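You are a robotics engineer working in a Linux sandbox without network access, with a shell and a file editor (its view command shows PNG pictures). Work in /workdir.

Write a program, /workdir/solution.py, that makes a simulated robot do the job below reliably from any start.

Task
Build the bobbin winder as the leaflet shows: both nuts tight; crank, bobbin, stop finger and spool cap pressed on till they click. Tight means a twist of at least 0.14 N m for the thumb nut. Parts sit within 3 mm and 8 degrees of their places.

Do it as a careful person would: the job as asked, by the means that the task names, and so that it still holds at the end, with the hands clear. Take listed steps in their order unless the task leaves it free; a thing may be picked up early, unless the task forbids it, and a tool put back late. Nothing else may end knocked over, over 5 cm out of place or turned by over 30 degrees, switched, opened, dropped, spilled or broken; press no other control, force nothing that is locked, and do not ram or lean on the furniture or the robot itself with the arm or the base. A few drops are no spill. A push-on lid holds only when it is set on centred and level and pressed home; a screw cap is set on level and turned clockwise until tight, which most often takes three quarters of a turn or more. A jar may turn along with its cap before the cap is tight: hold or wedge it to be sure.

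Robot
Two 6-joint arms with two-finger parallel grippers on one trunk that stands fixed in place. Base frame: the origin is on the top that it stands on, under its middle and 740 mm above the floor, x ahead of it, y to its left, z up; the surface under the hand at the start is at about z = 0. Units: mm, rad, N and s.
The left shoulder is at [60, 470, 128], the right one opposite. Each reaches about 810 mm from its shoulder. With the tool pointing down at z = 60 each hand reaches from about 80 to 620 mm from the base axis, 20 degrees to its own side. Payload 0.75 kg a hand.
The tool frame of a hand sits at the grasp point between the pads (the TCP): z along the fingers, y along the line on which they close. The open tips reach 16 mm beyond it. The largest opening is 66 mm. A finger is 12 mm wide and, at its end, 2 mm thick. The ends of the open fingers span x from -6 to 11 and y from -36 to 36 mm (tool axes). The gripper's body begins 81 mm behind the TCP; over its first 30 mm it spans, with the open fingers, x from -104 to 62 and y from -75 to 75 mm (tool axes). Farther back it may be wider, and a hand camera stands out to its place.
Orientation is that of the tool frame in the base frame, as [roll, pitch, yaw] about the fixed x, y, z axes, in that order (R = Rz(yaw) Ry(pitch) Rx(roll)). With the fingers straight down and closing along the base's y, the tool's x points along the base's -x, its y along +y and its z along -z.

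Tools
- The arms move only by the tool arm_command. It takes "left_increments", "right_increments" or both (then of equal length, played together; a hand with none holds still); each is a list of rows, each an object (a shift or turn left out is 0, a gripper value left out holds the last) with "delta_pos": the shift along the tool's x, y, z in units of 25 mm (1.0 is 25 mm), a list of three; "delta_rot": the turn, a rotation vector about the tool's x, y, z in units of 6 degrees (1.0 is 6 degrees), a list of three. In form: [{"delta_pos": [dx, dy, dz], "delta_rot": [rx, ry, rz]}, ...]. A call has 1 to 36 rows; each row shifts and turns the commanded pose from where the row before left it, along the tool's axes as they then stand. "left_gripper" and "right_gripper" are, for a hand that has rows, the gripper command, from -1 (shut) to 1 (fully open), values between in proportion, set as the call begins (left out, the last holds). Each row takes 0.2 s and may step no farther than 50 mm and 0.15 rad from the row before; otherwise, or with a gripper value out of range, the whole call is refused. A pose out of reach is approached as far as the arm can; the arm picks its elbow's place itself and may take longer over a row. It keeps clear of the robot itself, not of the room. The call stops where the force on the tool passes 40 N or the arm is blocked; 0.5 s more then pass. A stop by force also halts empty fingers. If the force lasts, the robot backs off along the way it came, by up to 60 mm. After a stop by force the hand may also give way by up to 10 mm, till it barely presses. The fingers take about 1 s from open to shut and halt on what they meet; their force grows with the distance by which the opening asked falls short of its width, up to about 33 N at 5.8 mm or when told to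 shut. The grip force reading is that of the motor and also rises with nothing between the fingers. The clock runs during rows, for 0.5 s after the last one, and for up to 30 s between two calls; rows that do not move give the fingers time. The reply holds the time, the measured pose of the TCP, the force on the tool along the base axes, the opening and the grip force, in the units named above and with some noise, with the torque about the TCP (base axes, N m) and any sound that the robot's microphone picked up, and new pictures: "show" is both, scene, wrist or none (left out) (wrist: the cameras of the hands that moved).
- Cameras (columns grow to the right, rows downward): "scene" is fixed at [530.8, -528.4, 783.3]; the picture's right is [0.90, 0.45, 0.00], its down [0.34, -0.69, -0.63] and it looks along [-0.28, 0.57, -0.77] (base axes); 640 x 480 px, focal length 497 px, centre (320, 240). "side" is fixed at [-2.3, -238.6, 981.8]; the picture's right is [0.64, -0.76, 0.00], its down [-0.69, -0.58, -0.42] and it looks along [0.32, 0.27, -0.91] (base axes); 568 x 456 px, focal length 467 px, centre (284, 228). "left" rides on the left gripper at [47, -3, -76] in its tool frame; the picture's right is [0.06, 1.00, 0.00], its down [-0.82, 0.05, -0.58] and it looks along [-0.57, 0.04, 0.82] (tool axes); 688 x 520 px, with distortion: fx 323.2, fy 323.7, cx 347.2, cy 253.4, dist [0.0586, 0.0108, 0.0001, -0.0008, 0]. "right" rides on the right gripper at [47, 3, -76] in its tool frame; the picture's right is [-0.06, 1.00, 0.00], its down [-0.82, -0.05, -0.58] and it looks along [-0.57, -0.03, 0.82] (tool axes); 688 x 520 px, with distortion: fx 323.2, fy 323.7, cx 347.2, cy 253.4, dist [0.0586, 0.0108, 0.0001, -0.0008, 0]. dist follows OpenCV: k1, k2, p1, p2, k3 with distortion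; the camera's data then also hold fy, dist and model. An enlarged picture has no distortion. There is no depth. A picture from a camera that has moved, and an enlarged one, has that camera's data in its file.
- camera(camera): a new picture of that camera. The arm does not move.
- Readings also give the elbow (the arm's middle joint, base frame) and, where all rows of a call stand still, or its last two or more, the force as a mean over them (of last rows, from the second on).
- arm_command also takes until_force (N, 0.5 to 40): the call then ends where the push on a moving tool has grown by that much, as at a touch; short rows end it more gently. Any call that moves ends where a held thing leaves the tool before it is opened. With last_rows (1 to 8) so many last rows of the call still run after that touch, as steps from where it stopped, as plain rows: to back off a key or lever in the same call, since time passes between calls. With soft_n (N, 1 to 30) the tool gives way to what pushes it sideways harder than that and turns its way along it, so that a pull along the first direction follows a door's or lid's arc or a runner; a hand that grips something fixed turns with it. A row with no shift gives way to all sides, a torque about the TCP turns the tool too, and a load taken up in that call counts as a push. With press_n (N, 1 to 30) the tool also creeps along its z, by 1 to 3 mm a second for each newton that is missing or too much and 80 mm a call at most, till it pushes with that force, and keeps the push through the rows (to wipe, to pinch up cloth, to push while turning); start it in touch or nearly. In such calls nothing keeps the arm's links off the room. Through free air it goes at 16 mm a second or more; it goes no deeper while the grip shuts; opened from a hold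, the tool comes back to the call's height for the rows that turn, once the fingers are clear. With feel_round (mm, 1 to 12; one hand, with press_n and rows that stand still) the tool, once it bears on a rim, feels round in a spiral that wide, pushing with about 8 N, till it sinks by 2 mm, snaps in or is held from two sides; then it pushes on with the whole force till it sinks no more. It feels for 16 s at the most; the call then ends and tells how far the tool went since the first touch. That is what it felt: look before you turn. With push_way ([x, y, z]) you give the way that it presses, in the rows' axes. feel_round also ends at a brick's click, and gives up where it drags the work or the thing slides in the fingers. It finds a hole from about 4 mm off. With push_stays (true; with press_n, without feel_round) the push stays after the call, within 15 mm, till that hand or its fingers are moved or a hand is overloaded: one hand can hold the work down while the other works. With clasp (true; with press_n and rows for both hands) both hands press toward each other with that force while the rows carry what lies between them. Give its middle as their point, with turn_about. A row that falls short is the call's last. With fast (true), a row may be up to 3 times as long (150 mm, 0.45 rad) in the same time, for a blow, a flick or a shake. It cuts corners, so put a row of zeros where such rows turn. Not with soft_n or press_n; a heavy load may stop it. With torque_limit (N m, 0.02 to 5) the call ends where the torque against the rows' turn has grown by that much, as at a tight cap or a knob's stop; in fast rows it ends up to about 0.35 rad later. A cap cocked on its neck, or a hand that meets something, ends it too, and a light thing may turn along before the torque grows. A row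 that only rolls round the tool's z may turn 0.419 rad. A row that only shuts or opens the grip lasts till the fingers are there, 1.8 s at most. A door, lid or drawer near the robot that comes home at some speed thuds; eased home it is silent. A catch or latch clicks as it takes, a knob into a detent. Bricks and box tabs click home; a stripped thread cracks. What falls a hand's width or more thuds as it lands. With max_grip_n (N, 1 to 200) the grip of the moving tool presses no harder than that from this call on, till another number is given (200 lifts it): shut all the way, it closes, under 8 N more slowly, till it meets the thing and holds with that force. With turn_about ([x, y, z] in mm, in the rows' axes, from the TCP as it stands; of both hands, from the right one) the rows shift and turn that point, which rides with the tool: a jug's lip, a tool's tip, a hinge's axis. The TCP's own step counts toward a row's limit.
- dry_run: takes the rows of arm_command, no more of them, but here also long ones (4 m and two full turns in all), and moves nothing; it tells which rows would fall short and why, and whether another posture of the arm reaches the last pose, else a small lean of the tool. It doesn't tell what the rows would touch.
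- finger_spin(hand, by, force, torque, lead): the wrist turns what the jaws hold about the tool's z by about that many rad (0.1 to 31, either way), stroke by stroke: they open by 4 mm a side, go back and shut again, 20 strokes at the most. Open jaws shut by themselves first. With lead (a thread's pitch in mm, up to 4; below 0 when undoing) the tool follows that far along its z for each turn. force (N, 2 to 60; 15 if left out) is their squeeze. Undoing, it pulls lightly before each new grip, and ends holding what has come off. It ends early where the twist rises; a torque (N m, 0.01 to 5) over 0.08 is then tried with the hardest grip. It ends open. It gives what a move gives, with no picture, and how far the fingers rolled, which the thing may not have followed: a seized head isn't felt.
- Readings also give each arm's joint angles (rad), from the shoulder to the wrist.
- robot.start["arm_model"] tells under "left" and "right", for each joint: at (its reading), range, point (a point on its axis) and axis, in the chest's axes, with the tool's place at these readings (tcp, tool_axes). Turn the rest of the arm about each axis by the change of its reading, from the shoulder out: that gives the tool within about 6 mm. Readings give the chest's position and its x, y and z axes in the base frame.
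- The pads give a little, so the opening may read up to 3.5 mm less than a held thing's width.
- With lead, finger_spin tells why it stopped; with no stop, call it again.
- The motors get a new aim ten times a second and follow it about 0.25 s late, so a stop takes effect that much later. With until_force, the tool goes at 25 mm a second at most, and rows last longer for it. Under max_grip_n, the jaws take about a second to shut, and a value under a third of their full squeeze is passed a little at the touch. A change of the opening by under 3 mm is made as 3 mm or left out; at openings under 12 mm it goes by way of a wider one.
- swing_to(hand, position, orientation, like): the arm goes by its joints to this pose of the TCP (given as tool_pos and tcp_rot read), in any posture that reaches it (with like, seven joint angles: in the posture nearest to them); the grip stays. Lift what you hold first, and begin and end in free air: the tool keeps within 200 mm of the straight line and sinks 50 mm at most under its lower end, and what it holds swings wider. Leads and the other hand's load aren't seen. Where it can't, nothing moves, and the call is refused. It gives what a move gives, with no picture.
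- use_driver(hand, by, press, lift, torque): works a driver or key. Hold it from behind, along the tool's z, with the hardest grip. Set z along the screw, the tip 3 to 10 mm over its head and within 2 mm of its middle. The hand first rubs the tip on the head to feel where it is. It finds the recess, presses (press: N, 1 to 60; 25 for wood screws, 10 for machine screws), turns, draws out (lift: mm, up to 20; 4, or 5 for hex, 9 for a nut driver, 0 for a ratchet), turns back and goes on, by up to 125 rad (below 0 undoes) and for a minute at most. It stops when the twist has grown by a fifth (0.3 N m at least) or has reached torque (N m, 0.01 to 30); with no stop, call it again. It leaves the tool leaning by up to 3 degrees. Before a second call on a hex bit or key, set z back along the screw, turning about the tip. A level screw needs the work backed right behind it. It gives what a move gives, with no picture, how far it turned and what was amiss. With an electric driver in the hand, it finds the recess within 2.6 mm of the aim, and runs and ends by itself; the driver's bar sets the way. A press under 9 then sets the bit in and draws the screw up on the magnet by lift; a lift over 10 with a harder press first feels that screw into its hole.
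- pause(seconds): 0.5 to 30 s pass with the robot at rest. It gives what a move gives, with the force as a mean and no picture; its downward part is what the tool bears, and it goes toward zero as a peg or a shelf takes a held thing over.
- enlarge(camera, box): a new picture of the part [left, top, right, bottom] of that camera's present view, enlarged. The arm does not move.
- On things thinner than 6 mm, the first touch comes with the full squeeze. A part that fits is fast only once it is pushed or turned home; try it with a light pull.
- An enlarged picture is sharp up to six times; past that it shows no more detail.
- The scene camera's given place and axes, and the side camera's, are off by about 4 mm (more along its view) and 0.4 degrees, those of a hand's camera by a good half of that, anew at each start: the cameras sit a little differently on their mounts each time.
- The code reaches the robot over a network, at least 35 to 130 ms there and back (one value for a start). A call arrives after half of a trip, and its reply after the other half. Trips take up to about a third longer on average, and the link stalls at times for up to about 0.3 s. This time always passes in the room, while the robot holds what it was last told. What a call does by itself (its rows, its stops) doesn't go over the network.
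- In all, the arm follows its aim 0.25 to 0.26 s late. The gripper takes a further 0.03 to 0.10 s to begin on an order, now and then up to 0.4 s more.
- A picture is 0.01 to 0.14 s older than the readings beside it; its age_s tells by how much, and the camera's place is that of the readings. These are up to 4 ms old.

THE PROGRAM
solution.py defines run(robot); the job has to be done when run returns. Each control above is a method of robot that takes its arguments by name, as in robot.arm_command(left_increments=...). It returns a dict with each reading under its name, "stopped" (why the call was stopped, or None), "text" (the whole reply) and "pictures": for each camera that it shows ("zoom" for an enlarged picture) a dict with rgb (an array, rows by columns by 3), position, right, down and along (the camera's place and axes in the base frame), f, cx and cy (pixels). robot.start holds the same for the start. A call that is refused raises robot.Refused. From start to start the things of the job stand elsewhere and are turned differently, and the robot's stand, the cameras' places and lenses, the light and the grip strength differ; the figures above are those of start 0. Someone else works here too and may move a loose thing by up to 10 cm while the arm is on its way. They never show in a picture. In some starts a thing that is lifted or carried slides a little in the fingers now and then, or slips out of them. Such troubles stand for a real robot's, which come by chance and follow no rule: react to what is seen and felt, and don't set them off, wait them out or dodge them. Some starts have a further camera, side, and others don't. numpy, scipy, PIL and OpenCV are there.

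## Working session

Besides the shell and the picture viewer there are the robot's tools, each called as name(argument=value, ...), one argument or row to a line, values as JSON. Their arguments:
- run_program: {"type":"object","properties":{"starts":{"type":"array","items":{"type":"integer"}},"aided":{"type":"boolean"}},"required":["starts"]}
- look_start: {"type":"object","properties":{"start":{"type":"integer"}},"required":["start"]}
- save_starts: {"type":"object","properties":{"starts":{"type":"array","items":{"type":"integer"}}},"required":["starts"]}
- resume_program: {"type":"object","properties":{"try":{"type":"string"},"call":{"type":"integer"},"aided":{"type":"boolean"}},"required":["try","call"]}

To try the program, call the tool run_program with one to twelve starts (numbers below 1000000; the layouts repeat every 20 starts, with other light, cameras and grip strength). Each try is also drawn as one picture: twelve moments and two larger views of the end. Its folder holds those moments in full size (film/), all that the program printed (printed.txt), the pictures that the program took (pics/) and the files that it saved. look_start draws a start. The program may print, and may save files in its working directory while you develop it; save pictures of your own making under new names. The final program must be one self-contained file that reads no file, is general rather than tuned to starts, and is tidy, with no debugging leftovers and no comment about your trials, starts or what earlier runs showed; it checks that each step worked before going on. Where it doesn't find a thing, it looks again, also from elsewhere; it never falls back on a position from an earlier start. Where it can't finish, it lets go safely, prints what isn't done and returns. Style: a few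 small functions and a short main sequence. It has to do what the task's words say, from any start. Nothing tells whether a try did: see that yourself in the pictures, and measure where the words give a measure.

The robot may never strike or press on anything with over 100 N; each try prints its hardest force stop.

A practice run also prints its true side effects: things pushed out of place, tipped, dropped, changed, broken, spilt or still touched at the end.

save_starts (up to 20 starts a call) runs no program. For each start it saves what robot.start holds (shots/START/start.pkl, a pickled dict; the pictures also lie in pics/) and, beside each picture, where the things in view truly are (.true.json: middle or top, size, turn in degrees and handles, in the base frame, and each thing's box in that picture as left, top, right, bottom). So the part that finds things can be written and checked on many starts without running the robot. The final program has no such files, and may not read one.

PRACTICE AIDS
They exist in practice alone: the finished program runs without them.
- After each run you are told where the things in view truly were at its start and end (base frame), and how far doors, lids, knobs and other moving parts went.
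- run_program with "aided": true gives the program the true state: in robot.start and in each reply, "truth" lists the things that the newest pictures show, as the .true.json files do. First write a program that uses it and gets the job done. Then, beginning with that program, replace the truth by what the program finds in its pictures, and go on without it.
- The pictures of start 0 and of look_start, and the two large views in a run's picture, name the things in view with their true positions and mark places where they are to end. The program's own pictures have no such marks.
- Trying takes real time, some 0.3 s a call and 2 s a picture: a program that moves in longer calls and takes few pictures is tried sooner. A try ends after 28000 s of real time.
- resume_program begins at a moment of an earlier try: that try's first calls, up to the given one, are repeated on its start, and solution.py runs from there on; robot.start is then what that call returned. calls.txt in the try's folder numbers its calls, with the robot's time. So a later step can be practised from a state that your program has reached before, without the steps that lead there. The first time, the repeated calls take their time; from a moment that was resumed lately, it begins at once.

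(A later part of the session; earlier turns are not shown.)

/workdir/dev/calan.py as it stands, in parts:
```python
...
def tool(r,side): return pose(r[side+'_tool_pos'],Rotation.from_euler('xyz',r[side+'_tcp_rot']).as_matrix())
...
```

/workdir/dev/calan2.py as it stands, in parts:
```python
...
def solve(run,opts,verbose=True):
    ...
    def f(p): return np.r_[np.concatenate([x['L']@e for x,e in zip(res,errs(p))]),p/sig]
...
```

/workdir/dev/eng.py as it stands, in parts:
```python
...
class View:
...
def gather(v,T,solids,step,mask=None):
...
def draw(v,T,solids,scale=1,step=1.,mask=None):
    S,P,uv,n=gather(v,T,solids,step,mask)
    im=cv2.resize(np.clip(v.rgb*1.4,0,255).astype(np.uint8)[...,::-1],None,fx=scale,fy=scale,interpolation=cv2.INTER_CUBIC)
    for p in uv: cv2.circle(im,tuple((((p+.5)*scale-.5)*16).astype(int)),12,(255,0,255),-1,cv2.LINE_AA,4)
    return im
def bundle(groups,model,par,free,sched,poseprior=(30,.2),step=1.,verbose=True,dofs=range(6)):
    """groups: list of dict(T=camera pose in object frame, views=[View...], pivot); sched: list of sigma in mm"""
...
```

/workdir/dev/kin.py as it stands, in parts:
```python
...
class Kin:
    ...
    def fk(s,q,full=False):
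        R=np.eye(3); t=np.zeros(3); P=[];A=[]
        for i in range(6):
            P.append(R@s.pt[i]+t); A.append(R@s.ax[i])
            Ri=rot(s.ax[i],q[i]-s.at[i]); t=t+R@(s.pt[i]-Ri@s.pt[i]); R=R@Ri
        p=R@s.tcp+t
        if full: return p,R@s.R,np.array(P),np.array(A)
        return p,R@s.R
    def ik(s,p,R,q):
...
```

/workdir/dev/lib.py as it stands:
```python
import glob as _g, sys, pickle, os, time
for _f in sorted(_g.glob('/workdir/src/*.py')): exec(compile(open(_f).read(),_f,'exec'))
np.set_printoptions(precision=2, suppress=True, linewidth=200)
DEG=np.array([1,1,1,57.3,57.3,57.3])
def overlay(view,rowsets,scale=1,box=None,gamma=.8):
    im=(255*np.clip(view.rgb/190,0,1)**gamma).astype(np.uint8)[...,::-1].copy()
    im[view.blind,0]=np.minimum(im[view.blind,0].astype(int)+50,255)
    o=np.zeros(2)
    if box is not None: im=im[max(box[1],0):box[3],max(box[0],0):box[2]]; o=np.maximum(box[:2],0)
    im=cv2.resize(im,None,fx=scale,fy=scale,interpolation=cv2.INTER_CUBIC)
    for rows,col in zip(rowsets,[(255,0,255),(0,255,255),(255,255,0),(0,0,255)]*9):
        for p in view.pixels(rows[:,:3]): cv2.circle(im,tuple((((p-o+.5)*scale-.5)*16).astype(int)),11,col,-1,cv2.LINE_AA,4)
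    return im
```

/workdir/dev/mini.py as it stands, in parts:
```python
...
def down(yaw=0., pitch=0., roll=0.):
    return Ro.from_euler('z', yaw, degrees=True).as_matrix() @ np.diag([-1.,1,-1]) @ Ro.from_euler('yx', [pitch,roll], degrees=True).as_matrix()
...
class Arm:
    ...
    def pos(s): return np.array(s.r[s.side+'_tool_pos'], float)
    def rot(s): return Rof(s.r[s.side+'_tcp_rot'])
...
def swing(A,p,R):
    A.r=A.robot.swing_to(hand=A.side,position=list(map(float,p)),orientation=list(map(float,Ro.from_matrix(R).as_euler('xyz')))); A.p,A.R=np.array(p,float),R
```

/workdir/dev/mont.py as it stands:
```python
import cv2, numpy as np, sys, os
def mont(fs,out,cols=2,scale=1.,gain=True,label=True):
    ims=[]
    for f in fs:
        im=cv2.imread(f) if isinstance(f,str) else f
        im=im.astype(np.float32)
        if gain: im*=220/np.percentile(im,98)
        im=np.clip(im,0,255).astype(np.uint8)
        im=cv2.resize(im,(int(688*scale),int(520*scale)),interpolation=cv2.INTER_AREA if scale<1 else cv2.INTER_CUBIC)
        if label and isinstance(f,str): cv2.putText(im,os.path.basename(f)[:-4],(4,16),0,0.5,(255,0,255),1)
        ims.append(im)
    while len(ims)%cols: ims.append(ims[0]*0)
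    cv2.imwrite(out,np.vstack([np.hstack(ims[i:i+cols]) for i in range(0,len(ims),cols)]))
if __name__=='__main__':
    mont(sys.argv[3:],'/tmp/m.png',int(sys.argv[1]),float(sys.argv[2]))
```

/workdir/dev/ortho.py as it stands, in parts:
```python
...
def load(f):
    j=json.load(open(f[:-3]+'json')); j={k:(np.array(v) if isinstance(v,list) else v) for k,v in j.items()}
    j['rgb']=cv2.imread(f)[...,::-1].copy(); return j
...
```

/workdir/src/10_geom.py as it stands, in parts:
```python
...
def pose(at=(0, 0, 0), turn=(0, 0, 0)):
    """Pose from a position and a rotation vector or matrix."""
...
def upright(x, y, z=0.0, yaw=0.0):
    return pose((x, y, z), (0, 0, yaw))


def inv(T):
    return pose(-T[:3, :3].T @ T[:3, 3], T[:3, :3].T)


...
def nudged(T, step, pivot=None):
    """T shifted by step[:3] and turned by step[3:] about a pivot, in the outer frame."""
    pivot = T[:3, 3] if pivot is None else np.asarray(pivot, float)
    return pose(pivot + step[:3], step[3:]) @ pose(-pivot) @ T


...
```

```bash
cd /workdir && cat > solution.py <<'E'
import sys; sys.path.insert(0,'/workdir/dev')
from mini import *
from kin import *
def run(robot):
    side='right'; a=Arm(robot,side); K=Kin(robot.start,side); log=[]
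    swing(Arm(robot,'left'),[250,380,230],down())
    swing(a,[206,-65,130],down()); q=K.ik(a.p,a.R,np.array(a.r[side+'_joint angles'])[J])
    def jgo(qs,wait=0):
        rows=[]
        for qk in qs:
            pk,Rk=K.fk(qk); rows+=a.rows(pk,Rk,n=1); a.p,a.R=pk,Rk
        a.r=robot.arm_command(**{side+'_increments':rows+[{}]*wait}); return K.ik(a.pos(),a.rot(),qs[-1])
    P=np.array([206,-65,100.]); q1=K.ik(P,down(),q); up=K.ik(P+[0,0,10],down(),q1)-q1; print('up/10mm',up*1000)
    back=np.array([.012,-.05,-.04,.02,.04,.02]); back[[1,2,4]]=np.abs(back[[1,2,4]])*np.sign(up[[1,2,4]])
    for n in(1,3,8):
        E=[]
        for k in range(7):
            t=q1+np.array([.5,1,-1,1,-1,1])*k*.001
            jgo([t+back]); m=jgo([t+back*(1-(i+1)/n) for i in range(n)]); E.append((m-t)*1000)
            if k==6:
                for w in range(2): a.r=robot.pause(seconds=1.5); print('   creep',(K.ik(a.pos(),a.rot(),t)-t)*1000)
        print(n,np.mean(E,0),np.std(E,0))
    for n in(1,3):
      for ext in(0,2,4,6,8,12,16):
        jgo([q1+back]); m0=jgo([q1+back*(1-(i+1)/3) for i in range(3)]); p0=a.pos()
        m=jgo([q1-up*ext/10*(i+1)/n for i in range(n)]); print('desc',n,ext,a.pos()-p0,(m-m0)*1000)
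E
```

```text
(no output)
```

run_program(
  starts=[0,5],
)

```text
start 0: the program crashed; ended at 79 s after 72 calls; force stops 0; side effects: none; picture: runs/011_start0/film.png
truly, at the start (base frame, mm): drive wheel middle [409.0, -213.0, 24.0], turned -56.0 degrees; idler hub middle [338.0, 364.0, 7.0], turned 83.0 degrees; rubber tyre middle [362.0, 229.0, 5.0], turned -157.0 degrees; spindle middle [430.0, 352.0, 23.0], turned 24.0 degrees; bridge plate middle [338.0, -53.0, 16.0], turned -100.0 degrees; spool pin middle [296.0, 150.0, 49.0], turned -89.0 degrees; felt pad middle [294.0, 254.0, 20.0], turned -89.0 degrees; thread spool middle [203.0, 394.0, 26.0], turned -97.0 degrees; thread guide middle [295.0, 202.0, 32.0], turned -89.0 degrees; thumb nut middle [481.0, -251.0, 7.0], turned 100.0 degrees; thumb nut middle [266.0, -340.0, 7.0], turned 145.0 degrees; crank middle [185.0, -277.0, 8.0], turned 6.0 degrees; bobbin middle [325.0, 68.0, 6.0], turned 76.0 degrees; stop finger middle [277.0, -193.0, 6.0], turned -72.0 degrees; spool cap middle [59.0, -181.0, 6.0], turned -130.0 degrees; pin rest middle [295.0, 202.0, 13.0], turned -89.0 degrees
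truly, at the end (base frame, mm): drive wheel middle [409.0, -213.0, 24.0], turned -56.0 degrees; idler hub middle [338.0, 364.0, 7.0], turned 83.0 degrees; rubber tyre middle [362.0, 229.0, 5.0], turned -157.0 degrees; spindle middle [430.0, 352.0, 23.0], turned 24.0 degrees; bridge plate middle [338.0, -53.0, 16.0], turned -100.0 degrees; spool pin middle [296.0, 150.0, 49.0], turned -89.0 degrees; felt pad middle [294.0, 254.0, 20.0], turned -89.0 degrees; thread spool middle [203.0, 394.0, 26.0], turned -97.0 degrees; thread guide middle [295.0, 202.0, 32.0], turned -89.0 degrees; thumb nut middle [481.0, -251.0, 7.0], turned 100.0 degrees; thumb nut middle [266.0, -340.0, 7.0], turned 145.0 degrees; crank middle [185.0, -277.0, 8.0], turned 6.0 degrees; bobbin middle [325.0, 68.0, 6.0], turned 76.0 degrees; stop finger middle [277.0, -193.0, 6.0], turned -72.0 degrees; spool cap middle [59.0, -181.0, 6.0], turned -130.0 degrees; winder base middle [220.0, -20.0, 29.0], turned -90.0 degrees
up/10mm [ -0.   -10.24 -19.58  -0.01  29.83   0.02]
   creep [-0.97  3.82 -1.47  7.23  4.22  2.35]
   creep [-0.76  4.04 -0.76  6.54  5.16  2.77]
1 [ 0.88  0.77 -3.16  4.23  5.73  0.81] [1.2  1.92 2.41 0.69 2.48 2.85]
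   creep [ 2.63 -1.1   6.36  4.   -5.08  3.94]
   creep [ 2.99 -1.06  8.06  3.66 -5.88  4.4 ]
3 [3.28 0.1  0.93 3.29 0.13 2.45] [0.75 0.92 1.39 1.39 2.21 1.41]
   creep [ 1.59  2.13 -2.79  3.3   2.78 -0.81]
   creep [ 1.13  1.77 -0.85  2.95  2.14 -1.17]
8 [ 2.22  0.52 -1.01  3.46  2.05  1.21] [0.63 1.64 2.01 1.93 1.79 3.  ]
desc 1 0 [ 0.2 -0.2 -0.5] [-0.6   0.16  1.52  0.01 -1.68 -0.61]
desc 1 2 [ 0.7  0.  -2. ] [-1.53  2.89  2.67  0.02 -5.55 -1.58]
desc 1 4 [ 0.2 -0.2 -3.5] [ -0.59   3.39   7.19   0.02 -10.59   1.32]
desc 1 6 [ 0.4 -0.6 -5.6] [ -1.     7.99   7.66  -0.76 -10.59  -0.86]
desc 1 8 [ 0.3  0.1 -7.8] [ -0.58   9.22  13.57   0.05 -22.78  -0.72]
desc 1 12 [  0.8  -0.3 -11.4] [ -1.99  12.77  20.99   0.1  -33.74  -2.25]
desc 1 16 [  0.1  -0.7 -15.7] [ -0.77  15.9   31.47   0.18 -47.36  -1.29]
Traceback (most recent call last):
  File "solution.py", line 25, in run
    jgo([q1+back]); m0=jgo([q1+back*(1-(i+1)/3) for i in range(3)]); p0=a.pos()
    ~~~^^^^^^^^^^^
  File "solution.py", line 12, in jgo
    a.r=robot.arm_command(**{side+'_increments':rows+[{}]*wait}); return K.ik(a.pos(),a.rot(),qs[-1])
        ~~~~~~~~~~~~~~~~~^^^^^^^^^^^^^^^^^^^^^^^^^^^^^^^^^^^^^^^
Refused: row 1 steps farther than a row can; nothing moved

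start 5: the program crashed; ended at 80 s after 72 calls; force stops 0; side effects: none; picture: runs/011_start5/film.png
truly, at the start (base frame, mm): drive wheel middle [154.0, -146.0, 24.0], turned -42.0 degrees; idler hub middle [109.0, 216.0, 7.0], turned -63.0 degrees; rubber tyre middle [366.0, 39.0, 5.0], turned -74.0 degrees; spindle middle [447.0, 327.0, 23.0], turned -20.0 degrees; bridge plate middle [451.0, -51.0, 16.0], turned -102.0 degrees; spool pin middle [246.0, 121.0, 49.0], turned -118.0 degrees; felt pad middle [295.0, 213.0, 20.0], turned -118.0 degrees; thread spool middle [252.0, 341.0, 26.0], turned -132.0 degrees; thread guide middle [270.0, 167.0, 32.0], turned -118.0 degrees; thumb nut middle [371.0, -157.0, 7.0], turned 141.0 degrees; thumb nut middle [351.0, -269.0, 7.0], turned -50.0 degrees; crank middle [414.0, -374.0, 8.0], turned 126.0 degrees; bobbin middle [369.0, 171.0, 6.0], turned -102.0 degrees; stop finger middle [152.0, -353.0, 6.0], turned -44.0 degrees; spool cap middle [209.0, -272.0, 6.0], turned 122.0 degrees; winder base middle [270.0, -70.0, 29.0], turned -90.0 degrees
truly, at the end (base frame, mm): drive wheel middle [154.0, -146.0, 24.0], turned -42.0 degrees; idler hub middle [109.0, 216.0, 7.0], turned -63.0 degrees; rubber tyre middle [366.0, 39.0, 5.0], turned -74.0 degrees; spindle middle [447.0, 327.0, 23.0], turned -20.0 degrees; bridge plate middle [451.0, -51.0, 16.0], turned -102.0 degrees; spool pin middle [246.0, 121.0, 49.0], turned -118.0 degrees; felt pad middle [295.0, 213.0, 20.0], turned -118.0 degrees; thread spool middle [252.0, 341.0, 26.0], turned -132.0 degrees; thread guide middle [270.0, 167.0, 32.0], turned -118.0 degrees; thumb nut middle [371.0, -157.0, 7.0], turned 141.0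 degrees; thumb nut middle [351.0, -269.0, 7.0], turned -50.0 degrees; crank middle [414.0, -374.0, 8.0], turned 126.0 degrees; bobbin middle [369.0, 171.0, 6.0], turned -102.0 degrees; stop finger middle [152.0, -353.0, 6.0], turned -44.0 degrees; spool cap middle [209.0, -272.0, 6.0], turned 122.0 degrees; winder base middle [270.0, -70.0, 29.0], turned -90.0 degrees
up/10mm [ -0.   -10.26 -19.57  -0.01  29.83   0.03]
   creep [ 2.97  3.85 -1.92 -0.8   5.15  3.88]
   creep [ 3.21  4.82 -0.23 -1.55  4.54  6.35]
1 [ 3.69  0.32 -2.12  2.35  5.45  5.35] [1.16 2.71 2.91 2.78 2.13 2.09]
   creep [ 2.96  3.07 -0.01  1.55  3.74  3.1 ]
   creep [2.92 4.74 0.25 0.79 3.86 3.29]
3 [ 2.26  0.97 -1.2   4.13  2.14  0.75] [1.15 1.92 3.16 1.42 3.53 2.34]
   creep [ 1.73  1.28 -2.92  2.94  4.67  1.45]
   creep [ 1.44  2.62 -3.2   2.24  5.5   1.39]
8 [ 3.01 -1.1  -0.57  2.77  2.51  2.09] [1.13 0.9  2.75 0.8  2.81 3.59]
desc 1 0 [ 0.8 -0.2 -0.7] [-0.72  1.75 -0.2  -2.7  -0.35  0.13]
desc 1 2 [-0.2 -0.4 -2. ] [ 0.12  0.75  5.91  0.02 -6.64 -1.93]
desc 1 4 [ 0.5 -0.7 -3.8] [ -1.65   2.57   9.49   0.04 -12.04  -3.75]
desc 1 6 [ 0.  -0.4 -5.9] [  0.     6.39  11.1   -0.68 -15.61   0.11]
desc 1 8 [ 0.1 -0.3 -8.5] [ -0.45   8.47  17.13   0.05 -25.6   -0.6 ]
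desc 1 12 [ -0.1  -0.9 -12.5] [ -0.49  11.19  27.22   0.08 -38.41  -0.7 ]
desc 1 16 [  0.3  -0.2 -16.2] [ -0.5   19.15  28.19  -0.65 -45.45  -0.44]
Traceback (most recent call last):
  File "solution.py", line 25, in run
    jgo([q1+back]); m0=jgo([q1+back*(1-(i+1)/3) for i in range(3)]); p0=a.pos()
    ~~~^^^^^^^^^^^
  File "solution.py", line 12, in jgo
    a.r=robot.arm_command(**{side+'_increments':rows+[{}]*wait}); return K.ik(a.pos(),a.rot(),qs[-1])
        ~~~~~~~~~~~~~~~~~^^^^^^^^^^^^^^^^^^^^^^^^^^^^^^^^^^^^^^^
Refused: row 1 steps farther than a row can; nothing moved
```

```bash
cd /workdir && cat > dev/partfit.py <<'E'
from eng import *
from mont import mont
import calan2, kin
from kin import Kin,J
from calan import tool
import os
if not os.path.exists('/tmp/p0.pkl'):
    pickle.dump(calan2.solve('010_start0',['off','mt','mr'],0)[2],open('/tmp/p0.pkl','wb'))
p=pickle.load(open('/tmp/p0.pkl','rb')); st=pickle.load(open('runs/010_start0/cal.pkl','rb'))['start']
def cam(r,side,T):
    K=Kin(st,side); o=p[3:15] if side=='left' else p[15:27]; q=np.array(r[side+'_joint angles'])[J]
    return pose(*K.fk(q+o[:6]))@inv(pose(*K.fk(q)))@tool(r,side)@nudged(inv(tool(r,side))@T,o[6:])
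truth={t['name']:t for t in json.load(open('shots/0/pics/000_scene.true.json'))['things']}
def groups(ids,T,side):
    G=[]
    for i in ids:
        r=pickle.load(open(f'runs/006_start0/z{i:02d}.pkl','rb')); v=View(r['pictures']['zoom'])
        G.append(dict(T=inv(T)@cam(r,side,v.T),views=[v],dark=False))
    return G
def at(n,z=0):
    t=truth[n]; return upright(t['centre'][0]+1.5,t['centre'][1]+1,z,np.radians(t['yaw']))
def O(p): return type('o',(),p)
def L(prof,x=0,y=0,hx=0,hy=0): return (x,y,hx,hy,prof)
S={}
S['wheel']=('drive wheel',[4,5],'right',dict(h=11,rb=6.8,hb=14,r1=6.5,h1=38,c=1,r2=4,H=48,c2=1.2,g1=21.7,g2=23),
  lambda p:(lambda g:[L([(27,0),(27,g.h),(g.g2,g.h),(g.g1,g.h+.01),(g.rb,g.h),(g.rb,g.hb),(g.r1,g.hb),(g.r1,g.h1-g.c),(g.r1-g.c,g.h1),(g.r2,g.h1),(g.r2,g.H-g.c2),(g.r2-g.c2,g.H)])])(O(p)),['H'])
S['nut']=('thumb nut',[6,7],'right',dict(r=11,H=13,c=.6,b=3.2),lambda p:(lambda g:[L([(g.r,0),(g.r,g.H-g.c),(g.r-g.c,g.H),(g.b,g.H)])])(O(p)),['r'])
S['finger']=('stop finger',[8,9,10,11],'right',dict(r=7,H=11,b=2.8,hx=2.5,y1=24,z0=1,z1=10),lambda p:(lambda g:[L([(g.r,0),(g.r,g.H),(g.b,g.H)]),L([(0,g.z0),(0,g.z1)],0,(g.y1+5)/2,g.hx,(g.y1-5)/2)])(O(p)),['r'])
S['cap']=('spool cap',[12,13],'right',dict(h=3,r=10,H=12,b=3.3),lambda p:(lambda g:[L([(16,0),(16,g.h),(g.r,g.h),(g.r,g.H),(g.b,g.H)])])(O(p)),[])
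S['bobbin']=('bobbin',[16,17],'left',dict(h=1.5,r=8,H=12,b=4,b2=2.8),lambda p:(lambda g:[L([(10.5,0),(10.5,g.h),(g.r,g.h),(g.r,g.H-g.h),(10.5,g.H-g.h),(10.5,g.H),(g.b,g.H),(g.b2,g.H-1)])])(O(p)),[])
S['hub']=('idler hub',[18,19],'left',dict(h=2,r=11,H=14,b=3.2,c=.8),lambda p:(lambda g:[L([(14.5,0),(14.5,g.h),(g.r,g.h),(g.r,g.H-g.c),(g.r-g.c,g.H),(g.b,g.H)])])(O(p)),[])
S['tyre']=('rubber tyre',[20,21],'left',dict(H=9,b=11.4),lambda p:(lambda g:[L([(16,0),(16,g.H),(g.b,g.H)])])(O(p)),[])
S['spindle']=('spindle',[22,23],'left',dict(h=13,r1=3.6,h1=32,r2=2.6,H=45),lambda p:(lambda g:[L([(9,0),(9,g.h),(g.r1,g.h),(g.r1,g.h1-.5),(g.r1-.5,g.h1),(g.r2,g.h1),(g.r2,g.H-1),(g.r2-1,g.H)])])(O(p)),[])
S['spool']=('thread spool',[24,25],'left',dict(h=2.5,r=13.5,H=52,b=4.4,b2=3.4),lambda p:(lambda g:[L([(15,0),(15,g.h),(g.r,g.h),(g.r,g.H-g.h),(15,g.H-g.h),(15,g.H),(g.b,g.H),(g.b2,g.H-1)])])(O(p)),[])
def coarse(g,solids):
    best=None; v=g['views'][0]; v.mask=None
    S_,P,uv,n=gather(v,g['T'],solids,.7)
    G=np.stack([cv2.Sobel(cv2.GaussianBlur(v.rgb,(0,0),3),cv2.CV_32F,*d) for d in((1,0),(0,1))],-1)
    sc=[]
    for dx in range(-70,71,3):
        for dy in range(-70,71,3):
            q=(uv+[dx,dy]).astype(int); ok=(q>=0).all(1)&(q<[v.rgb.shape[1],v.rgb.shape[0]]).all(1)
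            e=norm((G[q[ok,1],q[ok,0]]*n[ok,None]).sum(-1),axis=1); sc.append(((e/(e+15)).sum(),dx,dy))
    _,dx,dy=max(sc); d=norm(P.mean(0)-g['T'][:3,3])/v.f[0]; g['T']=g['T']@pose((-dx*d,-dy*d,0))
if __name__=='__main__':
    ims=[]
    for k in sys.argv[1:] or S:
        name,ids,side,par,model,fixed=S[k]; T=at(name)
        if k=='finger': T=T@pose((0,-8.5,0))
        G=groups(ids,T,side)
        for g in G: coarse(g,model(par))
        bundle(G,model,par,[f for f in par if f not in fixed],[(1,0),(.7,1),(.5,1),(.5,1),(.3,1),(.3,1),(.2,1),(.15,1),(.1,1)],poseprior=(1.5,.003),step=.5,verbose=False)
        print(k,{a:round(float(b),2) for a,b in par.items()})
        ims+=[draw(g['views'][0],g['T'],model(par),step=.7) for g in G]
    mont(ims,'/tmp/m.png',5,.55,gain=False)
E
time python3 dev/partfit.py
```

```text
010_start0 ['off', 'mt', 'mr'] 60 rms [0.98 0.91 1.24 0.25 0.26 0.08] tip [0.73 0.75 1.03] B [221.87 -18.39] 0.59Traceback (most recent call last):
  File "/workdir/dev/partfit.py", line 50, in <module>
    G=groups(ids,T,side)
  File "/workdir/dev/partfit.py", line 18, in groups
    G.append(dict(T=inv(T)@cam(r,side,v.T),views=[v],dark=False))
                           ~~~^^^^^^^^^^^^
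  File "/workdir/dev/partfit.py", line 11, in cam
    K=Kin(st,side); o=p[3:15] if side=='left' else p[15:27]; q=np.array(r[side+'_joint angles'])[J]
                                                                        ~^^^^^^^^^^^^^^^^^^^^^^
KeyError: 'right_joint angles'

real	0m4.612s
user	0m4.964s
sys	0m0.201s
```

View /tmp/m.png

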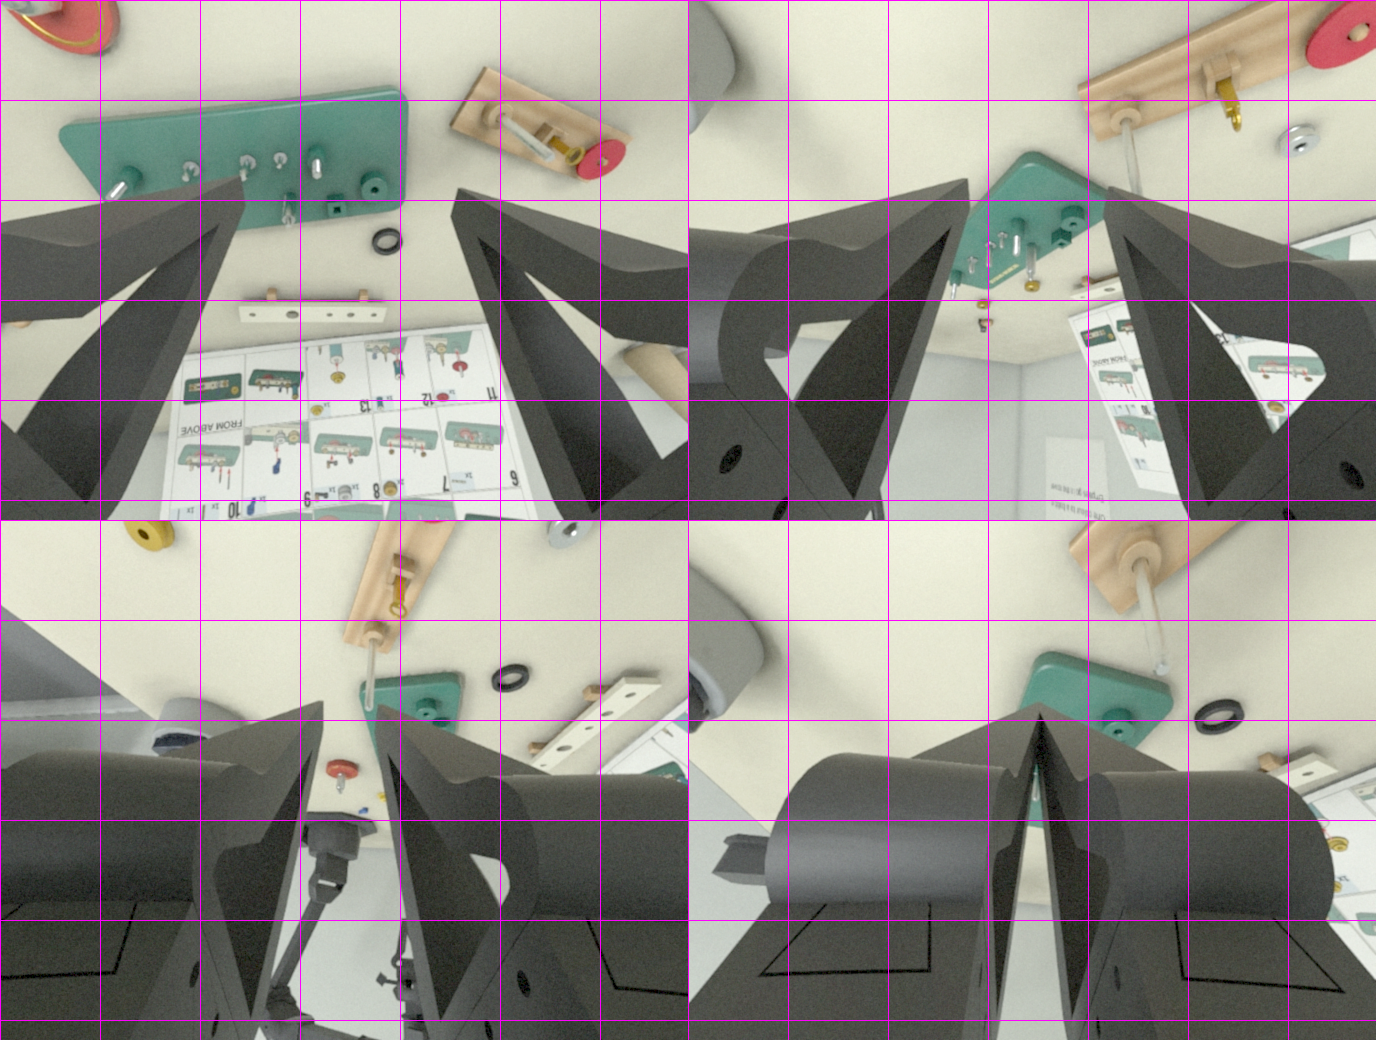

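```bash
cd /workdir && python3 - <<'E'
s=open('dev/partfit.py').read()
s=s.replace("""q=np.array(r[side+'_joint angles'])[J]
    return pose(*K.fk(q+o[:6]))@inv(pose(*K.fk(q)))@tool(r,side)@nudged(inv(tool(r,side))@T,o[6:])""","""M=inv(tool(st,side))@View(st['pictures'][side]).T; H=T@inv(M)
    q=K.ik(H[:3,3],H[:3,:3],K.at)
    return pose(*K.fk(q+o[:6]))@nudged(M,o[6:])""")
s=s.replace("v=View(r['pictures']['zoom'])","v=View(r['pictures']['zoom']); i==4 and print({k:x for k,x in r.items() if k!='pictures'},{k:x for k,x in v.pic.items() if k!='rgb'})")
open('dev/partfit.py','w').write(s)
E
time python3 dev/partfit.py
```

```text
{'stopped': None, 'text': '5.32 times; it has an f, cx and cy of its own', '5.32 times; it has an f, cx and cy of its own': '', 'truth': [{'name': 'drive wheel', 'centre': [409.0, -213.0, 24.0], 'size': [54.0, 54.0, 48.0], 'yaw': -56.0, 'tilt': 0, 'foot_top_z': [0.0, 48.0]}, {'name': 'idler hub', 'centre': [338.0, 364.0, 7.0], 'size': [29.0, 29.0, 14.0], 'yaw': 83.0, 'tilt': 0, 'foot_top_z': [0.0, 14.0]}, {'name': 'rubber tyre', 'centre': [362.0, 229.0, 5.0], 'size': [32.0, 32.0, 9.0], 'yaw': -157.0, 'tilt': 0, 'foot_top_z': [0.0, 9.0]}, {'name': 'spindle', 'centre': [430.0, 352.0, 23.0], 'size': [18.0, 18.0, 45.0], 'yaw': 24.0, 'tilt': 0, 'foot_top_z': [0.0, 45.0]}, {'name': 'bridge plate', 'centre': [338.0, -53.0, 16.0], 'size': [170.0, 28.0, 8.0], 'yaw': -100.0, 'tilt': 0, 'foot_top_z': [12.0, 20.0]}, {'name': 'spool pin', 'centre': [296.0, 150.0, 49.0], 'size': [6.0, 6.0, 82.0], 'yaw': -89.0, 'tilt': 0, 'foot_top_z': [8.0, 90.0]}, {'name': 'felt pad', 'centre': [294.0, 254.0, 20.0], 'size': [34.0, 34.0, 4.0], 'yaw': -89.0, 'tilt': 0, 'foot_top_z': [18.0, 22.0]}, {'name': 'thread spool', 'centre': [203.0, 394.0, 26.0], 'size': [30.0, 30.0, 52.0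], 'yaw': -97.0, 'tilt': 0, 'foot_top_z': [0.0, 52.0]}, {'name': 'thread guide', 'centre': [295.0, 202.0, 32.0], 'size': [6.0, 14.0, 48.0], 'yaw': -89.0, 'tilt': 0, 'foot_top_z': [8.0, 56.0]}, {'name': 'thumb nut', 'centre': [481.0, -251.0, 7.0], 'size': [22.0, 22.0, 13.0], 'yaw': 100.0, 'tilt': 0, 'foot_top_z': [0.0, 13.0]}, {'name': 'thumb nut', 'centre': [266.0, -340.0, 7.0], 'size': [22.0, 22.0, 13.0], 'yaw': 145.0, 'tilt': 0, 'foot_top_z': [0.0, 13.0]}, {'name': 'crank', 'centre': [185.0, -277.0, 8.0], 'size': [49.0, 18.0, 29.0], 'yaw': 6.0, 'tilt': 87, 'foot_top_z': [-3.0, 20.0]}, {'name': 'bobbin', 'centre': [325.0, 68.0, 6.0], 'size': [21.0, 21.0, 12.0], 'yaw': 76.0, 'tilt': 0, 'foot_top_z': [0.0, 12.0]}, {'name': 'stop finger', 'centre': [277.0, -193.0, 6.0], 'size': [14.0, 31.0, 11.0], 'yaw': -72.0, 'tilt': 0, 'foot_top_z': [0.0, 11.0]}, {'name': 'spool cap', 'centre': [59.0, -181.0, 6.0], 'size': [32.0, 32.0, 12.0], 'yaw': -130.0, 'tilt': 0, 'foot_top_z': [0.0, 12.0]}, {'name': 'bridge rest', 'centre': [338.0, -52.0, 6.0], 'size': [122.0, 50.0, 12.0], 'yaw': -100.0, 'tilt': 0, 'foot_top_z': [0.0, 12.0]}]} {'position': array([ 435.2, -181.9,  163.3]), 'right': array([-0.55,  0.83, -0.06]), 'down': array([0.83, 0.56, 0.03]), 'along': array([ 0.06, -0.04, -1.  ]), 'f': 1718.3, 'cx': 376.3, 'cy': 782.7, 'age_s': 0.114}
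wheel {'h': 10.99, 'rb': 5.67, 'hb': 17.29, 'r1': 6.99, 'h1': 39.96, 'c': 1.05, 'r2': 4.0, 'H': 48.0, 'c2': 1.07, 'g1': 22.06, 'g2': 22.06}
nut {'r': 11.0, 'H': 11.0, 'c': -0.01, 'b': 3.35}
finger {'r': 7.0, 'H': 10.28, 'b': 2.46, 'hx': 2.36, 'y1': 24.26, 'z0': -3.55, 'z1': 9.21}
cap {'h': 1.98, 'r': 9.6, 'H': 11.0, 'b': 3.25}
bobbin {'h': -1.16, 'r': 10.46, 'H': 9.14, 'b': 3.04, 'b2': 2.8}
hub {'h': -2.28, 'r': 10.78, 'H': 13.03, 'b': 3.36, 'c': -0.01}
tyre {'H': 8.02, 'b': 11.21}
spindle {'h': 14.9, 'r1': 4.2, 'h1': 32.38, 'r2': 2.91, 'H': 46.24}
spool {'h': 1.81, 'r': 13.96, 'H': 50.56, 'b': 3.48, 'b2': 3.4}
real	0m10.653s
user	0m10.671s
sys	0m0.208s
```

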